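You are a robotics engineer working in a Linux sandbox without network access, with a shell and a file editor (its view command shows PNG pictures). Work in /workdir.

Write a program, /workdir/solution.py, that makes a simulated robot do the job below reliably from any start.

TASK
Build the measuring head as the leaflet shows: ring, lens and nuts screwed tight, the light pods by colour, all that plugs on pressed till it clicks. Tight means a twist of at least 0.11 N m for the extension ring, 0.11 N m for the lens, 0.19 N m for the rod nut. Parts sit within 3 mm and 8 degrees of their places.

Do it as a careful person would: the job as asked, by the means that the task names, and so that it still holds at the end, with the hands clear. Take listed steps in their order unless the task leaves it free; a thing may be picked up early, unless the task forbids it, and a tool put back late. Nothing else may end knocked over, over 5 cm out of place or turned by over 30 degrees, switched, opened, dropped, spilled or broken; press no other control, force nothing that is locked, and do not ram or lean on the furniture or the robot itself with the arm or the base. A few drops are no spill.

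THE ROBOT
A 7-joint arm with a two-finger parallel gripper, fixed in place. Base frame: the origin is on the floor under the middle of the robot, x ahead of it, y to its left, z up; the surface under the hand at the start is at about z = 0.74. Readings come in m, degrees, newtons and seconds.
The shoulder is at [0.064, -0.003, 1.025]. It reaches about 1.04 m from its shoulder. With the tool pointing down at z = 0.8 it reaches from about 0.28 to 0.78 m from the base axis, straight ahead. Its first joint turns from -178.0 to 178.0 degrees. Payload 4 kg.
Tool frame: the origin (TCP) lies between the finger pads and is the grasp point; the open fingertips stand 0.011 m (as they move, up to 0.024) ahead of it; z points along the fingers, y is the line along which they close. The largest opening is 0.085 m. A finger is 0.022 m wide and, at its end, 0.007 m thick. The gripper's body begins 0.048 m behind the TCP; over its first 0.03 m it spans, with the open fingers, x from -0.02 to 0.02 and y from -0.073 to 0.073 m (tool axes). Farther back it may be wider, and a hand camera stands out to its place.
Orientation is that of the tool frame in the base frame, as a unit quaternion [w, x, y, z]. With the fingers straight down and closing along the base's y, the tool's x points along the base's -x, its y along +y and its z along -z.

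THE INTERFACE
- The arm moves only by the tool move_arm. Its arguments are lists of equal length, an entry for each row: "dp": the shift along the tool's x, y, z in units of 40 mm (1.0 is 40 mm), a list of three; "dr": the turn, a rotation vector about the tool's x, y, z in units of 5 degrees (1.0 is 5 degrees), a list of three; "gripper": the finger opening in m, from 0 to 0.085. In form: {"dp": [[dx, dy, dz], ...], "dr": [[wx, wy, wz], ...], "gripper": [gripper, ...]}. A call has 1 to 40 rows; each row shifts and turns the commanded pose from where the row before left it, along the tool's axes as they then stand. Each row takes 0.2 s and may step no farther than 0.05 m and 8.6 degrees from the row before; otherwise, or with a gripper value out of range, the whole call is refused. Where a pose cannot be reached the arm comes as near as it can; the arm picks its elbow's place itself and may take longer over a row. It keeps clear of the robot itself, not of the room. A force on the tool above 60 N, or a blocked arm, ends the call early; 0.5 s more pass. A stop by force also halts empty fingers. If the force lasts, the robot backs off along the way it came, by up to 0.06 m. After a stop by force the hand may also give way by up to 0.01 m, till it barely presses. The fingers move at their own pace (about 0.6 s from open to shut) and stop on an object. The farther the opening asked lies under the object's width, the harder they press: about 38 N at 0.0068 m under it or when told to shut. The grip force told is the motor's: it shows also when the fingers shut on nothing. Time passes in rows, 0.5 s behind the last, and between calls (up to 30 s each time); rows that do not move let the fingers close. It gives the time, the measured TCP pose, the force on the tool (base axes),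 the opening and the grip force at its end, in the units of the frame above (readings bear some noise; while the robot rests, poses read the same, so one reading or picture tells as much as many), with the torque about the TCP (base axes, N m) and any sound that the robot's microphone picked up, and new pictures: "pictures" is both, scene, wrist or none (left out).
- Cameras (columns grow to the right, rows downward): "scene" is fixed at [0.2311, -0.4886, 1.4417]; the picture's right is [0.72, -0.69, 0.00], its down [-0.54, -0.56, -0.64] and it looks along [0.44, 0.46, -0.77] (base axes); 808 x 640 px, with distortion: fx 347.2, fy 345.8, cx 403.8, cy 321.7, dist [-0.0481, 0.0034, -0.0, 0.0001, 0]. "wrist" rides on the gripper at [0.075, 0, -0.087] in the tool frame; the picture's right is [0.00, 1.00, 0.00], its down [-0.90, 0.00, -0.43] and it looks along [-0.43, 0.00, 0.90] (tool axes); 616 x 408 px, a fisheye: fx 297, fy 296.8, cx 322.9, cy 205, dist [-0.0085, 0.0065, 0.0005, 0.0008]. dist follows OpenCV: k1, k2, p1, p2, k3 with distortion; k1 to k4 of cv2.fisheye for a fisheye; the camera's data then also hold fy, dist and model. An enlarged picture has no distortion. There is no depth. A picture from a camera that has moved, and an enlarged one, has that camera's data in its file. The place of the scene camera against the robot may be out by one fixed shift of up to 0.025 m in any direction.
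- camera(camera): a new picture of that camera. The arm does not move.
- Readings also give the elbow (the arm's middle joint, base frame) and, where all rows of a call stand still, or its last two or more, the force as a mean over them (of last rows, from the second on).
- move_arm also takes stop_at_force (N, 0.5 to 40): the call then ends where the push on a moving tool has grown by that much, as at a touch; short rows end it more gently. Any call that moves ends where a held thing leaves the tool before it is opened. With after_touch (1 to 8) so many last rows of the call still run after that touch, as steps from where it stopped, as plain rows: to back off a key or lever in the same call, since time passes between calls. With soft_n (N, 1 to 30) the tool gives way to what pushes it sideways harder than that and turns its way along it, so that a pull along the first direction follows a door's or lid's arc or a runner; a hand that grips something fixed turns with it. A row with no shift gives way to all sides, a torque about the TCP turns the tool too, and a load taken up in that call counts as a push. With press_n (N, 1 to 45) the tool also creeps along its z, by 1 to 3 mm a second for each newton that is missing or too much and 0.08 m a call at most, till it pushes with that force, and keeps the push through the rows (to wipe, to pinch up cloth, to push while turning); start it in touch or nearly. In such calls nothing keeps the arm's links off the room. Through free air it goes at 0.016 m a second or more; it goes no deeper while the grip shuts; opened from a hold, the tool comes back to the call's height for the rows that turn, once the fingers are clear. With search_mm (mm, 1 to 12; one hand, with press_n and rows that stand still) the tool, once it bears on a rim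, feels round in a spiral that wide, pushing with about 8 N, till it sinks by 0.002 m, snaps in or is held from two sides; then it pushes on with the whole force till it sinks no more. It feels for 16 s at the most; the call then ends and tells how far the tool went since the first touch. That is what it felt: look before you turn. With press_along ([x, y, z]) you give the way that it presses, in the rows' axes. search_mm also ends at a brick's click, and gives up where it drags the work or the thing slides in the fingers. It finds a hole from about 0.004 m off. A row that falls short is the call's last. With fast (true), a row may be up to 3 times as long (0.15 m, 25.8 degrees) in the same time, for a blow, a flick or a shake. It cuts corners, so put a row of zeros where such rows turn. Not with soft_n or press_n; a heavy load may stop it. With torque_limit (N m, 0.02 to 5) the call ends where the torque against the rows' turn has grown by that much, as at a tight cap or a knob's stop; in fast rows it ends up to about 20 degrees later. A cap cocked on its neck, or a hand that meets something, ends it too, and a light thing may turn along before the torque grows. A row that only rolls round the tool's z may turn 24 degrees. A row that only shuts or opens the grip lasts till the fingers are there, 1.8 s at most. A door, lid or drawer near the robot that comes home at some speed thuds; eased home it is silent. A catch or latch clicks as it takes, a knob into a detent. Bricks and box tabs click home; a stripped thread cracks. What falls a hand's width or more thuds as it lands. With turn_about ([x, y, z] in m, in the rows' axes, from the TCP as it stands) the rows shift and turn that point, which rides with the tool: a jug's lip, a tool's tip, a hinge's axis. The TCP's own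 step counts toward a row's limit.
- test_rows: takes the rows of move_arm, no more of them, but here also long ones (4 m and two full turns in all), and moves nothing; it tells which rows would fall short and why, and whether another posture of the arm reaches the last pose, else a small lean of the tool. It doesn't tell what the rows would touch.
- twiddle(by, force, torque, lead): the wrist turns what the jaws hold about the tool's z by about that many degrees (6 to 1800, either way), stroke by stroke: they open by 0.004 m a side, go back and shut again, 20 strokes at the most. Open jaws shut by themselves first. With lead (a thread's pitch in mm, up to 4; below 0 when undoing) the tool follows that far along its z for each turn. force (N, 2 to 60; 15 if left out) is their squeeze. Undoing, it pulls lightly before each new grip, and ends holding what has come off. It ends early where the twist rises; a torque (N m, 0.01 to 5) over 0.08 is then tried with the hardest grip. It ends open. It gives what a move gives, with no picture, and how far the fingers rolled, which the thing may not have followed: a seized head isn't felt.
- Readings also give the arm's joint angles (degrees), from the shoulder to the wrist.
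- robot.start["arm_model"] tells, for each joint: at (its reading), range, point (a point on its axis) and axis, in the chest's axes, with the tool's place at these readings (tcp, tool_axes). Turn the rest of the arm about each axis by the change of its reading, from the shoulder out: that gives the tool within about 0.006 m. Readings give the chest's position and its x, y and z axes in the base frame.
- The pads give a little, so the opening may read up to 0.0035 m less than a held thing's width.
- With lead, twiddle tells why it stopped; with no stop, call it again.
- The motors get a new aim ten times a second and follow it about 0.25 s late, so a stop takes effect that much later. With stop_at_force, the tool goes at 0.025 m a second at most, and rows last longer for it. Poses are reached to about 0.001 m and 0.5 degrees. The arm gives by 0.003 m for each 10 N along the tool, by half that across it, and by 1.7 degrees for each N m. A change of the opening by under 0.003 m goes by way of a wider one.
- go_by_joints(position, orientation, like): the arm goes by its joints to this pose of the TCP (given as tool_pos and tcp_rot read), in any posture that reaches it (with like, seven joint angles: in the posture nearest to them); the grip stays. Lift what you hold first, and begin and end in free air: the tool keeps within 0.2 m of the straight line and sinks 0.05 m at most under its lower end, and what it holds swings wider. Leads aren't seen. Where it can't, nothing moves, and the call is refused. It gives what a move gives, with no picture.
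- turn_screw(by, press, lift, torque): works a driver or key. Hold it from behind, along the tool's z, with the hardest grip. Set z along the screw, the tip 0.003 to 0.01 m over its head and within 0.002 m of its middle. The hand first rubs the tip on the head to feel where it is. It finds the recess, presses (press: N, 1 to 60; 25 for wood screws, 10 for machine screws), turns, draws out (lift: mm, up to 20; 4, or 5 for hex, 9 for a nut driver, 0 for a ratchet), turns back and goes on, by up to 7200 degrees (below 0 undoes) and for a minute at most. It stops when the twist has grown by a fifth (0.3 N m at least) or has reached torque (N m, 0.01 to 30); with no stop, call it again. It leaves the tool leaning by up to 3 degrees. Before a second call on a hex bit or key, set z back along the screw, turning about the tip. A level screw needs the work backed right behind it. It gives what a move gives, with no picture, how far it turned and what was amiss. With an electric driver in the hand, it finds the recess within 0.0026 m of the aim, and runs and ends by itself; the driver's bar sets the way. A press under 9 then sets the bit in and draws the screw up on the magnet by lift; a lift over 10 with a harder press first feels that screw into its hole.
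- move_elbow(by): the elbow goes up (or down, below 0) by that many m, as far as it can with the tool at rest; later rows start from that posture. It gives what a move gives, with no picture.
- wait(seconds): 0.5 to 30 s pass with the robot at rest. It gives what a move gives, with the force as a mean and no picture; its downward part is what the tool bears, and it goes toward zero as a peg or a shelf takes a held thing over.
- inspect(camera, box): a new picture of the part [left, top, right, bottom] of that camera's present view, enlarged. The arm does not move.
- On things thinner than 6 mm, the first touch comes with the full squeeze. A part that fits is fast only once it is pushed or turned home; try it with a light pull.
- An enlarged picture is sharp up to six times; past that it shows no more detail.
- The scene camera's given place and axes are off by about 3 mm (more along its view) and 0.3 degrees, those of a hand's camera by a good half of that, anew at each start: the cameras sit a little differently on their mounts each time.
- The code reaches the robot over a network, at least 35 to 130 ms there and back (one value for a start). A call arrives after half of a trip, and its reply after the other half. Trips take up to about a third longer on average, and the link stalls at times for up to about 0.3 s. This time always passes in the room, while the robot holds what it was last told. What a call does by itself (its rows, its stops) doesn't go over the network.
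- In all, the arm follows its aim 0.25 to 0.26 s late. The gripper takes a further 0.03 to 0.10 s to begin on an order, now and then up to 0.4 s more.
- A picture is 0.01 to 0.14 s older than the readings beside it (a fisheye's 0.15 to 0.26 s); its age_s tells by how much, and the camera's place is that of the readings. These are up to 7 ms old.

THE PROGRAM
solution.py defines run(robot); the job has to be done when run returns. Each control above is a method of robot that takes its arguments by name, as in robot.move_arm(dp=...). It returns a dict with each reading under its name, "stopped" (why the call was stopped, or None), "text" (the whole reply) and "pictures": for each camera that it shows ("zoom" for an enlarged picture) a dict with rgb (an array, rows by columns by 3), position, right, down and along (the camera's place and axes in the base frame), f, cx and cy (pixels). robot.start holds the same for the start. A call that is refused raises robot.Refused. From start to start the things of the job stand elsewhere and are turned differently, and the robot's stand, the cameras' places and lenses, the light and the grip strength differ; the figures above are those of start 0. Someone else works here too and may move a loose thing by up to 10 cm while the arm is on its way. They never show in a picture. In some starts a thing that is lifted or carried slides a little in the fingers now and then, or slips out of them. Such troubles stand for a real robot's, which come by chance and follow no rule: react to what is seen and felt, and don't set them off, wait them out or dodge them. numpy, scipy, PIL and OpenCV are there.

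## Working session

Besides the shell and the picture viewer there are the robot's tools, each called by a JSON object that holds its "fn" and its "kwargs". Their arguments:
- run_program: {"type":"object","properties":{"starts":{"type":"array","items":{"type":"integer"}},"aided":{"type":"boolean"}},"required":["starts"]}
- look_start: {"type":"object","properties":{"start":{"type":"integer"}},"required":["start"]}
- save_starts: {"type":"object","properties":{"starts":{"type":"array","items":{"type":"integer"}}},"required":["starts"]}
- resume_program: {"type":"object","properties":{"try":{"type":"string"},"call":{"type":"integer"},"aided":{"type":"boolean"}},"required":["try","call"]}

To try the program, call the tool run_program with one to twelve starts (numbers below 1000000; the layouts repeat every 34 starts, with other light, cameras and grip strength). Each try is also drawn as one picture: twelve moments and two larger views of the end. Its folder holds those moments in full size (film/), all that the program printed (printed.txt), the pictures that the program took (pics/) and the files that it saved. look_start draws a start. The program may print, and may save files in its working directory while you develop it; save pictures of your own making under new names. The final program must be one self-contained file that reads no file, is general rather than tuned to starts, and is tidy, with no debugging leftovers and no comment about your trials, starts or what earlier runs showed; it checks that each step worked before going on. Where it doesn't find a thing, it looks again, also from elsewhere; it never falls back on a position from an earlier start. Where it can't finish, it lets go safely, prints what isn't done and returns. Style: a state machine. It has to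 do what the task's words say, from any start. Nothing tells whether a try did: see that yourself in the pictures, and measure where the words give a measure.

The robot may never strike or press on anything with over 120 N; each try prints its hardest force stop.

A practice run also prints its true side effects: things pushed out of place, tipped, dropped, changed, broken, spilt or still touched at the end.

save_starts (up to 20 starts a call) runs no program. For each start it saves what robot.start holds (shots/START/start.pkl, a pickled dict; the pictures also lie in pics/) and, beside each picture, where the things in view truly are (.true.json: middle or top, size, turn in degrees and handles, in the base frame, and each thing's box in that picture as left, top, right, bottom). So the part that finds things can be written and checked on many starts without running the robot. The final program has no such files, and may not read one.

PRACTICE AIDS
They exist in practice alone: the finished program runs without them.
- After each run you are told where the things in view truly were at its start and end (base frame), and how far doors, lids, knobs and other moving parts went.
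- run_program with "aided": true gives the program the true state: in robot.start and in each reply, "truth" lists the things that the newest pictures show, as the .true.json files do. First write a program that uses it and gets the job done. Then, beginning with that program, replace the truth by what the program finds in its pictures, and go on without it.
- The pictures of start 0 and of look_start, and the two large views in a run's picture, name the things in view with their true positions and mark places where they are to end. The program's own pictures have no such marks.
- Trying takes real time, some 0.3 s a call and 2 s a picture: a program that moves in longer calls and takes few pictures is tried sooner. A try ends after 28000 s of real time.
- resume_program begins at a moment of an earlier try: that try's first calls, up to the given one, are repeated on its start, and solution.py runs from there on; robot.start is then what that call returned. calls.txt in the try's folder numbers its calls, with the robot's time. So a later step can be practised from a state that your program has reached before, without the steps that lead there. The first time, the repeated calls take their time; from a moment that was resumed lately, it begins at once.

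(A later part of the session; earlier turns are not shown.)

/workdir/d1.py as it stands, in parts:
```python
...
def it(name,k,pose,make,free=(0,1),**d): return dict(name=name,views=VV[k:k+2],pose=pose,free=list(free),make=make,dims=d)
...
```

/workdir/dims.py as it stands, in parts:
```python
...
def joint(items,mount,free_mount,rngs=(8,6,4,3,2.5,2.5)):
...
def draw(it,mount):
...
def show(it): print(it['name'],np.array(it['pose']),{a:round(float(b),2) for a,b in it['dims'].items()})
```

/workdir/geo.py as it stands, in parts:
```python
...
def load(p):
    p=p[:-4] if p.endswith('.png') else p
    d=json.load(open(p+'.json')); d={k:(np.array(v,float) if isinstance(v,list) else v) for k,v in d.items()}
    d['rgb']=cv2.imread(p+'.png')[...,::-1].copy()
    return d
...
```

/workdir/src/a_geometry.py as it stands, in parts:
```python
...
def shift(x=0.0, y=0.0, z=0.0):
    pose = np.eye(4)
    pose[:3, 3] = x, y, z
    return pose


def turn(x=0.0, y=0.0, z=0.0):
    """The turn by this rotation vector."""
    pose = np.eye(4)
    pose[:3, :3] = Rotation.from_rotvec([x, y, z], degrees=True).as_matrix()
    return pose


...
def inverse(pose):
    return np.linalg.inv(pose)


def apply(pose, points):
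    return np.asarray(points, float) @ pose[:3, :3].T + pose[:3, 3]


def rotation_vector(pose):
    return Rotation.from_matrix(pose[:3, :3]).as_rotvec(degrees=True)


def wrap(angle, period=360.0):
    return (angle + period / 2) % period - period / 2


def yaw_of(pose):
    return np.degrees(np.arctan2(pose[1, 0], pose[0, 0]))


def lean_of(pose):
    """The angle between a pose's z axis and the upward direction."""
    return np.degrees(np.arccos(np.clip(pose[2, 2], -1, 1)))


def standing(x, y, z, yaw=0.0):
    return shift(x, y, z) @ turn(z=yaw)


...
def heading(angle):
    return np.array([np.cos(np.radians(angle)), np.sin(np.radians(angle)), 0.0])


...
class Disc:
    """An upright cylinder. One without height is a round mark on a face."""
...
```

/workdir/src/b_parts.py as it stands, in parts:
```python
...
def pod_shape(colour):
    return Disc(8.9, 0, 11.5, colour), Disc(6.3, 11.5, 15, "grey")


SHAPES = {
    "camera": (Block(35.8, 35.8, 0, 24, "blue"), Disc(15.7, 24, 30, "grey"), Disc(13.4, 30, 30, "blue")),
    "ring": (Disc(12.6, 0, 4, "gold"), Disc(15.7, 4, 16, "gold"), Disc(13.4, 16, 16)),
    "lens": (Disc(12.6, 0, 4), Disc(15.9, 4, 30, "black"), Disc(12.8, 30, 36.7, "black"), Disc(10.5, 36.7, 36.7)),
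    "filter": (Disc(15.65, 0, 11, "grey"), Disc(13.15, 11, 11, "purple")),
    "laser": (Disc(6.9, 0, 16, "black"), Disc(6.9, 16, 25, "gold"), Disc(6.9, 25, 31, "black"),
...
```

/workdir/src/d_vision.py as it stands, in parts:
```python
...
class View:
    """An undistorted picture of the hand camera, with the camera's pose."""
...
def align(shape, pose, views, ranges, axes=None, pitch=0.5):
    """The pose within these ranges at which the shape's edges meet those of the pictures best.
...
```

View /workdir/v/a.png

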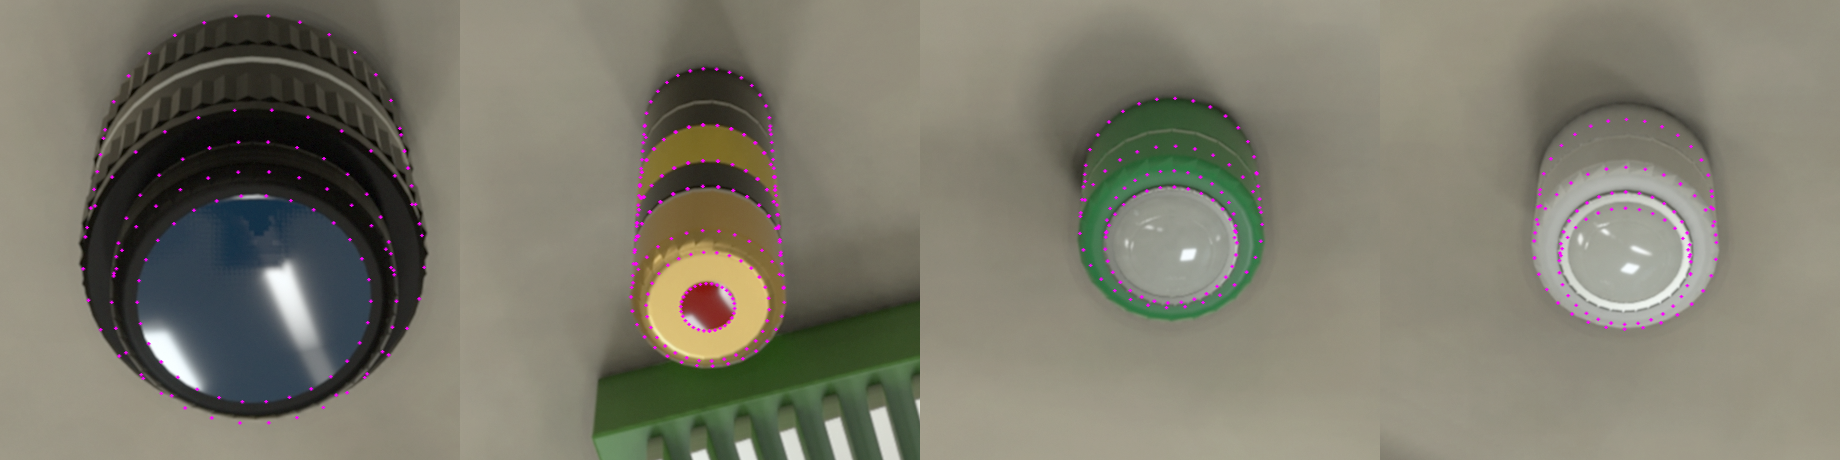

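```bash
cd /workdir; cat > d2.py <<'E'
from d1 import *
m=np.r_[np.load('mount2.npy'),0,0,0]
pod=lambda r,h,H,ri,rj:[Disc(r,0,h),Disc(ri,H,H),Disc(rj,H,H)]
J=[it('pod',20,[351.9,-359.4,740,0],pod,r=8.9,h=13.3,H=15.2,ri=6.4,rj=5.6),
it('podw',22,[581.5,-290.1,740,0],pod,r=8.9,h=13.3,H=15.2,ri=6.4,rj=5.6),
it('lens',10,[503,91.2,740,0],lambda r,z0,z1,rn,h,H,rg:[Disc(r,z0,z1),Disc(rn,z1,h),Disc(rg,H,H)],r=15.9,z0=4.3,z1=30,rn=12.8,h=35.3,H=36.7,rg=10.5),
it('laser',14,[482,18.2,740,0],lambda r,a,b,c,h,H,rt,rd:[Disc(r,0,a),Disc(r,a,b),Disc(r,b,c),Disc(r,c,h),Disc(rt,H,H),Disc(rd,H,H)],r=6.9,a=16,b=25,c=31,h=40.5,H=42,rt=5.5,rd=2.4),
it('filter',12,[575.2,-128.8,740,0],lambda r,H,ri,rb:[Disc(r,H,H),Disc(ri,H,H),Disc(rb,0,H-1)],r=15.65,H=11,ri=13.15,rb=15.7)]
for i in J[:4]: joint([i],m,0,(4,4,3,3,2.5,2.5)); show(i)
cv2.imwrite('v/a.png',np.hstack([draw(i,m)[0][100:560,78:538] for i in J[:4]]))
E
python3 d2.py
```

```text
pod [ 351.92 -359.48  740.      0.  ] {'r': 8.82, 'h': 14.09, 'H': 15.54, 'ri': 6.43, 'rj': 5.76}
podw [ 581.53 -290.15  740.      0.  ] {'r': 8.88, 'h': 14.23, 'H': 15.39, 'ri': 6.24, 'rj': 5.47}
lens [503.03  91.15 740.     0.  ] {'r': 15.91, 'z0': 4.68, 'z1': 30.56, 'rn': 12.92, 'h': 35.47, 'H': 37.09, 'rg': 10.49}
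laser [481.52  18.28 740.     0.  ] {'r': 6.98, 'a': 16.34, 'b': 25.61, 'c': 31.7, 'h': 40.84, 'H': 41.83, 'rt': 5.47, 'rd': 2.44}
```

View /workdir/v/a.png

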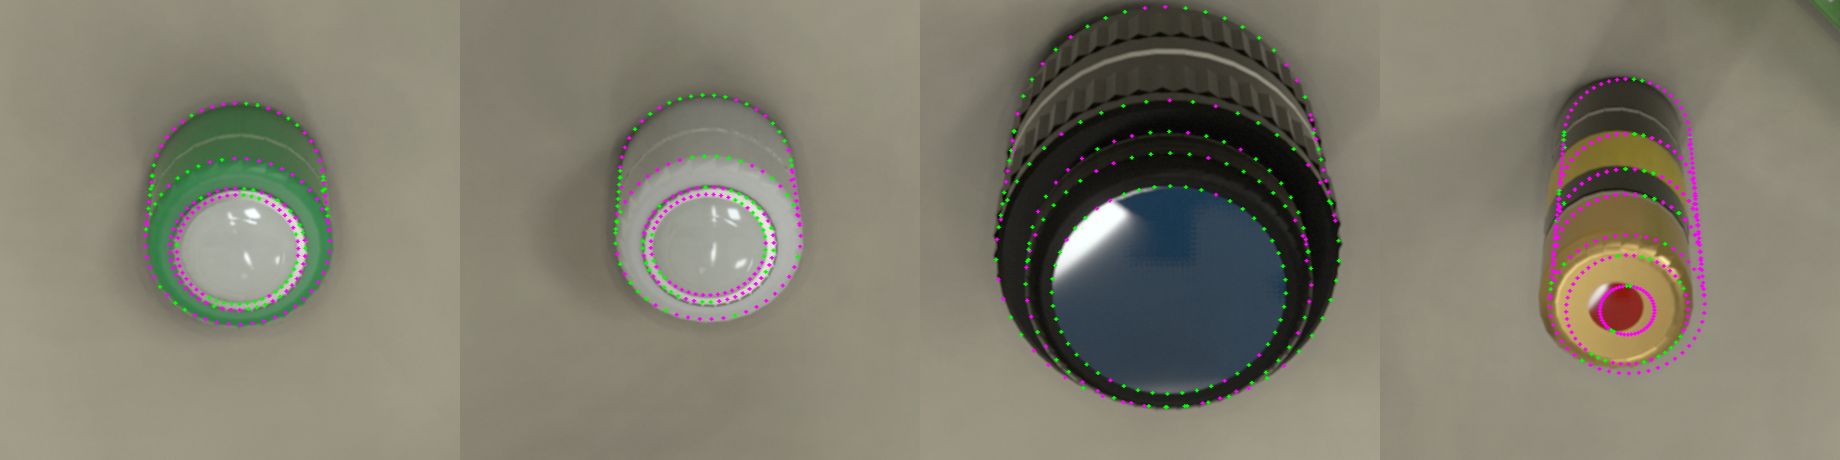

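```bash
cd /workdir; python3 - <<'E'
s=open('src/b_parts.py').read()
s=s.replace('return Disc(8.9, 0, 11.5, colour), Disc(6.3, 11.5, 15, "grey")','return Disc(8.85, 0, 14, colour), Disc(6.35, 15.3, 15.3, "grey"), Disc(5.6, 15.3, 15.3, "grey")')
s=s.replace('Disc(12.6, 0, 4), Disc(15.9, 4, 30, "black"), Disc(12.8, 30, 36.7, "black"), Disc(10.5, 36.7, 36.7)','Disc(12.6, 0, 4.5), Disc(15.9, 4.5, 30.4, "black"), Disc(12.9, 30.4, 35.4, "black"), Disc(10.5, 37, 37)')
open('src/b_parts.py','w').write(s)
E
cat > src/f_arm.py <<'E'


# ---------------------------------------------------------------- moving the arm

def azimuth(point):
    return np.degrees(np.arctan2(point[1] - SHOULDER[1], point[0] - SHOULDER[0]))


def tool_pose(point, yaw, tilt=(0.0, 0.0, 0.0)):
    """The tool pointing down with its x axis at this yaw, then tilted by a level rotation vector."""
    return shift(*point) @ turn(*tilt) @ turn(z=yaw) @ DOWN


def yaw_and_tilt(tool):
    axis = np.cross([0, 0, -1], tool[:3, 2])
    tilt = axis / (np.linalg.norm(axis) + 1e-12) * (180 - lean_of(tool))
    return yaw_of(turn(*-tilt) @ tool), tilt


def between(start, end, share):
    pose = start @ turn(*share * rotation_vector(inverse(start) @ end))
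    pose[:3, 3] = start[:3, 3] + share * (end[:3, 3] - start[:3, 3])
    return pose


class Arm:
    """Moves to poses in the base frame, and takes pictures of given places."""

    def __init__(self, robot):
        self.robot = robot
        self.lens = robot.start["pictures"].get("wrist") or robot.camera(camera="wrist")["pictures"]["wrist"]
        self.mount_error = np.zeros(6)
        self.grip = 1000 * min(robot.start["width"], 0.085)
        self.note(robot.start)

    def note(self, reply, aim=None):
        """Takes in a reply. Without an aim that was reached, the commanded pose is taken from the readings."""
        self.reply = reply
        w, x, y, z = reply["tcp_rot"]
        self.pose = shift(*np.asarray(reply["tool_pos"]) * 1000)
        self.pose[:3, :3] = Rotation.from_quat([x, y, z, w]).as_matrix()
        self.width = 1000 * reply["width"]
        self.force = np.asarray(reply["contact_force"], float)
        self.aim = self.pose if aim is None else aim
        return reply

    def rows(self, waypoints, step, swing):
        poses = [self.aim]
        for goal in waypoints:
            start = poses[-1]
            count = int(np.ceil(max(np.linalg.norm(goal[:3, 3] - start[:3, 3]) / step,
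                                    np.linalg.norm(rotation_vector(inverse(start) @ goal)) / swing, 1e-9)))
            poses += [between(start, goal, (k + 1) / count) for k in range(count)]
        return poses

    def move(self, *waypoints, step=45.0, swing=8.4, rest=0, **options):
        """Goes through the waypoints on straight lines. Tells why it was stopped, or None."""
        poses = self.rows(waypoints, step, swing)
        poses += [poses[-1]] * rest
        for first in range(0, len(poses) - 1, 40):
            chunk = poses[first:first + 41]
            moves = [inverse(a) @ b for a, b in zip(chunk, chunk[1:])]
            reply = self.robot.move_arm(dp=[np.round(m[:3, 3] / 40, 7).tolist() for m in moves],
                                        dr=[np.round(rotation_vector(m) / 5, 7).tolist() for m in moves],
                                        gripper=[float(self.grip) / 1000] * len(moves), **options)
            free = not reply["stopped"] and "press_n" not in options and "soft_n" not in options
            self.note(reply, chunk[-1] if free else None)
            if reply["stopped"]:
                return reply["stopped"]
        return None

    def settle(self, goal, within=0.6, tries=3):
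        """Goes to a pose in free air and corrects what the readings show to be left."""
        for attempt in range(tries):
            stopped = self.move(goal, rest=2)
            if stopped:
                return stopped
            left = inverse(goal) @ self.pose
            if np.linalg.norm(left[:3, 3]) < within and np.linalg.norm(rotation_vector(left)) < 0.7:
                break
            self.aim = between(self.aim, self.pose, 0.8 / (attempt + 1))
        return None

    def set_grip(self, opening, rest=1):
        self.grip = float(np.clip(opening, 0, WIDEST))
        return self.move(rest=rest)

    def arc(self, goal):
        """Waypoints round the shoulder to a pose, with the wrist turning the way that its stop leaves open."""
        ends = []
        for pose in (self.aim, goal):
            yaw, tilt = yaw_and_tilt(pose)
            angle = azimuth(pose[:3, 3])
            ends.append(np.array([angle, np.hypot(*(pose[:2, 3] - SHOULDER[:2])), pose[2, 3], wrap(yaw - angle),
                                  *apply(turn(z=-angle), tilt)]))
        change = ends[1] - ends[0]
        count = int(np.ceil(max(np.linalg.norm(goal[:3, 3] - self.aim[:3, 3]) / 40,
                                (abs(change[0] + change[3]) + np.linalg.norm(change[4:])) / 8, 1)))
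        path = [ends[0] + change * (k + 1) / count for k in range(count)]
        return [tool_pose(SHOULDER * [1, 1, 0] + r * heading(a) + [0, 0, z], a + roll, apply(turn(z=a), tilt))
                for a, r, z, roll, *tilt in path]

    def unfold(self, goal):
        """Goes to a pose by the joints, into the posture with the elbow up."""
        angle = azimuth(goal[:3, 3])
        x, y, z, w = Rotation.from_matrix(goal[:3, :3]).as_quat()
        like = [angle, 25, 0, 80, 0, 70, wrap(yaw_and_tilt(goal)[0] - angle)]
        self.note(self.robot.go_by_joints(position=(goal[:3, 3] / 1000).tolist(),
                                          orientation=[float(v) for v in (w, x, y, z)],
                                          like=[float(v) for v in like]))

    def look(self, point, size):
        """An enlarged picture that takes in about this many mm round a point."""
        seen = apply(inverse(self.pose @ MOUNT), point)
        aside = np.hypot(*seen[:2]) + 1e-9
        angle = np.arctan2(aside, seen[2])
        bent = angle * np.polyval([*self.lens["dist"][::-1], 1.0], angle ** 2)
        middle = np.array([self.lens["cx"], self.lens["cy"]]) + self.lens["f"] * bent * seen[:2] / aside
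        half = max(45.0, self.lens["f"] * np.arctan2(size / 2, np.linalg.norm(seen)))
        limit = np.array(self.lens["rgb"].shape[1::-1])
        middle = np.clip(middle, 10, limit - 10)
        box = [*np.maximum(middle - half, 0), *np.minimum(middle + half, limit)]
        picture = self.robot.inspect(camera="wrist", box=[int(v) for v in box])["pictures"]["zoom"]
        return View(picture, self.width, self.mount_error)
E
cat > devlog.py <<'E'

np.set_printoptions(suppress=True,precision=2,linewidth=200)
_L=open('log.txt','w')
def log(*a): print(*a,file=_L,flush=True)
def state(arm,tag=''):
    r=arm.reply; extra={k:v for k,v in r.items() if k not in ('text','time','tool_pos','tcp_rot','contact_force','wrist_torque','width','gripper_force','joint angles','elbow','chest position','chest axes','truth','pictures','arm_model') and v is not None}
    log(tag,'t',r['time'],arm.pose[:3,3],'lean %.1f'%(180-lean_of(arm.pose)),'F',arm.force,'T',r['wrist_torque'],'w %.1f'%arm.width,r['gripper_force'],extra or '')
E
cat > x1.py <<'E'
def run(robot):
    arm=Arm(robot); arm.mount_error[:]=[-0.88,-0.3,1.77,-0.07,-0.15,0.12]
    arm.unfold(tool_pose([480,17,950],0))
    for name,P in (('laser',standing(482,17,740)),('filter',standing(575,-129,740))):
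        az=azimuth(P[:3,3])
        for roll in (0,60,140,-60,-140):
            arm.move(shift(z=900-arm.aim[2,3])@arm.aim,*arm.arc(tool_pose([*P[:2,3],900],az+roll))[0:0])
            g=tool_pose([*P[:2,3],900],az+roll)
            arm.move(*arm.arc(g),shift(z=-70)@g)
            out=[]
            for k in range(3):
                v=arm.look(P[:3,3]+[0,0,20],60)
                T=align(SHAPES[name],P,[v],[3,3,0,0,0,0]); T,q=fit(SHAPES[name],T,[v],[2,2,0,0,0,0]); out.append(T[:2,3])
                arm.move(rest=1)
            log(name,roll,*out,'err',(inverse(arm.aim)@arm.pose)[:3,3],rotation_vector(inverse(arm.aim)@arm.pose),'cam-tool',(inverse(arm.pose)@v.tool)[:3,3],rotation_vector(inverse(arm.pose)@v.tool))
E
cat > mk.sh <<'E'
cat src/[a-f]_*.py devlog.py $1 > solution.py
E
sh mk.sh x1.py
```

```text
(no output)
```

{"fn": "run_program", "kwargs": {"starts": [2]}}

```text
start 2: the program ran to its end; ended at 81 s after 81 calls; force stops 0; side effects: none; picture: runs/011_start2/film.png
truly, at the start (base frame, m): spacer tube middle [0.616, 0.175, 0.785], turned -102.0 degrees; spacer tube middle [0.606, 0.13, 0.785], turned -102.0 degrees; light bridge middle [0.671, -0.535, 0.748], turned 102.0 degrees; camera middle [0.301, 0.0, 0.755], turned 54.0 degrees; extension ring middle [0.371, -0.09, 0.748], turned 135.0 degrees; lens middle [0.503, 0.091, 0.758], turned -9.0 degrees; filter middle [0.575, -0.129, 0.745], turned 162.0 degrees; line laser middle [0.482, 0.017, 0.761], turned 178.0 degrees; line laser middle [0.392, -0.206, 0.761], turned -52.0 degrees; light driver middle [0.475, -0.019, 0.749], turned 168.0 degrees; rod nut middle [0.401, -0.269, 0.747], turned -115.0 degrees; rod nut middle [0.519, -0.393, 0.747], turned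 -28.0 degrees; light pod middle [0.355, -0.473, 0.747], turned 109.0 degrees; light pod middle [0.352, -0.36, 0.747], turned -112.0 degrees; light pod middle [0.498, -0.451, 0.747], turned 11.0 degrees; light pod middle [0.582, -0.291, 0.747], turned 28.0 degrees
truly, at the end (base frame, m): spacer tube middle [0.616, 0.175, 0.785], turned -102.0 degrees; spacer tube middle [0.606, 0.13, 0.785], turned -102.0 degrees; light bridge middle [0.671, -0.535, 0.748], turned 102.0 degrees; camera middle [0.301, 0.0, 0.755], turned 54.0 degrees; extension ring middle [0.371, -0.09, 0.748], turned 135.0 degrees; lens middle [0.503, 0.091, 0.758], turned -9.0 degrees; filter middle [0.575, -0.129, 0.745], turned 162.0 degrees; line laser middle [0.482, 0.017, 0.761], turned 178.0 degrees; line laser middle [0.392, -0.206, 0.761], turned -52.0 degrees; light driver middle [0.475, -0.019, 0.749], turned 168.0 degrees; rod nut middle [0.401, -0.269, 0.747], turned -115.0 degrees; rod nut middle [0.519, -0.393, 0.747], turned -28.0 degrees; light pod middle [0.355, -0.473, 0.747], turned 109.0 degrees; light pod middle [0.352, -0.36, 0.747], turned -112.0 degrees; light pod middle [0.498, -0.451, 0.747], turned 11.0 degrees; light pod middle [0.582, -0.291, 0.747], turned 28.0 degrees
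```

```bash
cd /workdir; D=$(ls -d runs/* | tail -1); cat $D/log.txt
```

```text
laser 0 [481.36  18.31] [481.37  18.1 ] [481.37  18.19] err [ 1.22  1.95 -2.3 ] [ 0.11  0.   -0.33] cam-tool [-0.01 -0.64 -0.3 ] [-0.04 -0.08 -0.02]
laser 60 [481.3   17.56] [481.35  17.97] [481.34  17.94] err [-1.28 -1.59 -2.9 ] [-0.06  0.1  -0.37] cam-tool [ 0.8  -0.58  0.04] [ 0.07 -0.07 -0.06]
laser 140 [482.3   18.37] [482.    18.25] [481.87  18.25] err [-0.11  1.98 -0.6 ] [-0.11  0.04 -0.13] cam-tool [ 0.69  0.78 -0.1 ] [ 0.08  0.12 -0.17]
laser -60 [481.53  19.09] [481.36  18.41] [481.35  18.28] err [ 0.67  0.07 -3.9 ] [ 0.16  0.05 -0.15] cam-tool [-0.7   0.09 -0.07] [-0.04 -0.1  -0.  ]
laser -140 [482.05  18.52] [481.72  18.3 ] [481.72  18.29] err [-1.18  0.55 -1.8 ] [ 0.11  0.04 -0.15] cam-tool [-0.15  0.84  0.26] [-0.07  0.    0.02]
filter 0 [ 575.73 -128.6 ] [ 574.63 -128.55] [ 574.59 -128.55] err [0.03 2.16 1.  ] [ 0.21 -0.14 -0.17] cam-tool [-0.03 -0.88 -0.12] [-0.   -0.03 -0.1 ]
filter 60 [ 574.27 -128.52] [ 574.38 -128.55] [ 574.34 -128.55] err [ 1.21  3.56 -3.7 ] [-0.11 -0.04 -0.22] cam-tool [ 0.68 -0.81 -0.38] [ 0.09 -0.01 -0.09]
filter 140 [ 575.12 -128.37] [ 574.63 -128.38] [ 574.49 -128.35] err [-0.18  1.1  -3.5 ] [-0.05  0.15 -0.22] cam-tool [ 1.04  0.49 -0.2 ] [ 0.    0.08 -0.08]
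filter -60 [ 574.61 -128.45] [ 574.43 -128.59] [ 574.4  -128.59] err [ 0.67 -1.99  0.3 ] [ 0.11 -0.23 -0.32] cam-tool [-0.95  0.06  0.04] [-0.12  0.02 -0.02]
filter -140 [ 576.42 -128.72] [ 574.37 -128.62] [ 574.22 -128.64] err [ 0.06  1.48 -4.2 ] [-0.14  0.09 -0.3 ] cam-tool [0.05 0.69 0.13] [-0.08  0.09 -0.06]
```

```bash
cd /workdir; cat > x1.py <<'E'
def run(robot):
    arm=Arm(robot)
    arm.unfold(tool_pose([480,17,950],0))
    def e(tag): log(tag,'err world',arm.pose[:3,3]-arm.aim[:3,3],rotation_vector(inverse(arm.aim)@arm.pose),arm.reply['joint angles'],arm.reply['time'])
    for rest in (5,0):
        for k in range(2):
            for z in (850,950):
                arm.move(tool_pose([480,17,z],0),rest=rest); e(f'z{z} rest{rest}')
                if rest==0: arm.move(rest=3); e('   zero')
    arm.aim=arm.pose
    for yaw in (90,0,-90,0):
        arm.move(tool_pose([480,17,950],yaw),rest=4); e(f'yaw{yaw}')
    arm.aim=arm.pose
    for p in ([700,17,950],[480,17,950],[400,-300,950],[480,17,950]):
        arm.move(tool_pose(p,0),rest=4); e(f'{p}')
E
sh mk.sh x1.py
```

```text
(no output)
```

{"fn": "run_program", "kwargs": {"starts": [2]}}

```text
start 2: the program ran to its end; ended at 51 s after 21 calls; force stops 0; side effects: none; picture: runs/012_start2/film.png
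truly, at the start (base frame, m): spacer tube middle [0.616, 0.175, 0.785], turned -102.0 degrees; spacer tube middle [0.606, 0.13, 0.785], turned -102.0 degrees; light bridge middle [0.671, -0.535, 0.748], turned 102.0 degrees; camera middle [0.301, 0.0, 0.755], turned 54.0 degrees; extension ring middle [0.371, -0.09, 0.748], turned 135.0 degrees; lens middle [0.503, 0.091, 0.758], turned -9.0 degrees; filter middle [0.575, -0.129, 0.745], turned 162.0 degrees; line laser middle [0.482, 0.017, 0.761], turned 178.0 degrees; line laser middle [0.392, -0.206, 0.761], turned -52.0 degrees; light driver middle [0.475, -0.019, 0.749], turned 168.0 degrees; rod nut middle [0.401, -0.269, 0.747], turned -115.0 degrees; rod nut middle [0.519, -0.393, 0.747], turned -28.0 degrees; light pod middle [0.355, -0.473, 0.747], turned 109.0 degrees; light pod middle [0.352, -0.36, 0.747], turned -112.0 degrees; light pod middle [0.498, -0.451, 0.747], turned 11.0 degrees; light pod middle [0.582, -0.291, 0.747], turned 28.0 degrees
truly, at the end (base frame, m): spacer tube middle [0.616, 0.175, 0.785], turned -102.0 degrees; spacer tube middle [0.606, 0.13, 0.785], turned -102.0 degrees; light bridge middle [0.671, -0.535, 0.748], turned 102.0 degrees; camera middle [0.301, 0.0, 0.755], turned 54.0 degrees; extension ring middle [0.371, -0.09, 0.748], turned 135.0 degrees; lens middle [0.503, 0.091, 0.758], turned -9.0 degrees; filter middle [0.575, -0.129, 0.745], turned 162.0 degrees; line laser middle [0.482, 0.017, 0.761], turned 178.0 degrees; line laser middle [0.392, -0.206, 0.761], turned -52.0 degrees; light driver middle [0.475, -0.019, 0.749], turned 168.0 degrees; rod nut middle [0.401, -0.269, 0.747], turned -115.0 degrees; rod nut middle [0.519, -0.393, 0.747], turned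 -28.0 degrees; light pod middle [0.355, -0.473, 0.747], turned 109.0 degrees; light pod middle [0.352, -0.36, 0.747], turned -112.0 degrees; light pod middle [0.498, -0.451, 0.747], turned 11.0 degrees; light pod middle [0.582, -0.291, 0.747], turned 28.0 degrees
```

```bash
cd /workdir; D=$(ls -d runs/* | tail -1); cat $D/log.txt
```

```text
z850 rest5 err world [-0.3  0.7 -0.9] [ 0.23 -0.    0.11] [-8.1, 30.7, -14.4, 107.6, 10.5, 43.0, -12.2] 9.5
z950 rest5 err world [ 1.9 -2.   1.4] [ 0.23 -0.    0.11] [-10.1, 21.9, -16.2, 98.7, 6.7, 60.3, -8.4] 11.7
z850 rest5 err world [-1.7  0.7  3.8] [ 0.23 -0.    0.11] [-7.8, 30.0, -13.9, 107.6, 9.7, 43.6, -11.5] 13.9
z950 rest5 err world [ 0.4 -0.9  2.3] [ 0.23 -0.    0.11] [-9.4, 21.6, -15.4, 98.9, 6.3, 60.4, -8.2] 16.0
z850 rest0 err world [1.8 0.2 0.9] [ 0.23 -0.11  0.11] [-8.4, 30.8, -14.8, 106.9, 10.6, 43.6, -12.2] 17.4
   zero err world [2.2 0.  1.4] [ 0.23 -0.    0.11] [-8.4, 30.7, -14.8, 106.9, 10.6, 43.6, -12.2] 18.5
z950 rest0 err world [ 2.8 -1.7 -1.3] [0.23 0.11 0.11] [-10.2, 22.2, -16.5, 98.9, 6.9, 59.8, -8.7] 19.9
   zero err world [ 2.9 -1.8 -1.7] [ 0.23 -0.    0.11] [-10.2, 22.3, -16.5, 98.8, 6.9, 59.9, -8.7] 21.0
z850 rest0 err world [-0.2  0.   1.1] [ 0.23 -0.    0.11] [-7.9, 30.5, -14.1, 107.4, 10.1, 43.4, -11.7] 22.4
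   zero err world [-0.1 -0.1  1.5] [ 0.23 -0.    0.11] [-7.9, 30.4, -14.1, 107.4, 10.0, 43.3, -11.7] 23.5
z950 rest0 err world [-1.5  2.1 -1.2] [0.23 0.23 0.11] [-9.3, 21.6, -15.8, 99.7, 6.5, 59.4, -8.8] 24.7
   zero err world [-1.7  2.2 -1.4] [ 0.23 -0.    0.11] [-9.3, 21.7, -15.8, 99.6, 6.5, 59.6, -8.8] 25.9
yaw90 err world [ 0.4 -2.1  0.8] [ 0.08 -0.08 -0.08] [-24.7, 25.6, -37.9, 98.4, 17.6, 62.1, 71.3] 29.5
yaw0 err world [ 1.6 -2.6  1.3] [ 0.11 -0.   -0.23] [-9.6, 21.9, -15.5, 98.7, 6.4, 60.3, -7.8] 33.0
yaw-90 err world [ 1.5 -3.1  1.7] [ 0.   -0.16 -0.16] [4.1, 20.7, 3.3, 99.2, -1.5, 60.1, -90.1] 36.6
yaw0 err world [ 1.8 -2.2  1.3] [-0.11  0.11 -0.11] [-9.1, 21.8, -15.2, 98.9, 6.6, 60.1, -8.2] 40.2
[700, 17, 950] err world [-0.8  1.3 -2.4] [ 0. -0. -0.] [-2.9, 51.7, -12.9, 44.7, 10.2, 84.4, -6.2] 42.6
[480, 17, 950] err world [-3.9 -2.1  0.4] [ 0. -0. -0.] [-9.4, 21.2, -15.4, 99.9, 6.4, 59.8, -8.2] 45.1
[400, -300, 950] err world [ 0.3 -0.6 -3.3] [-0.11  0.   -0.  ] [-47.6, 25.4, -8.7, 93.3, 4.2, 61.5, 37.7] 48.1
[480, 17, 950] err world [-0.5 -0.7 -1.5] [ 0. -0. -0.] [-10.5, 21.9, -17.2, 99.5, 7.4, 59.7, -9.2] 51.0
```

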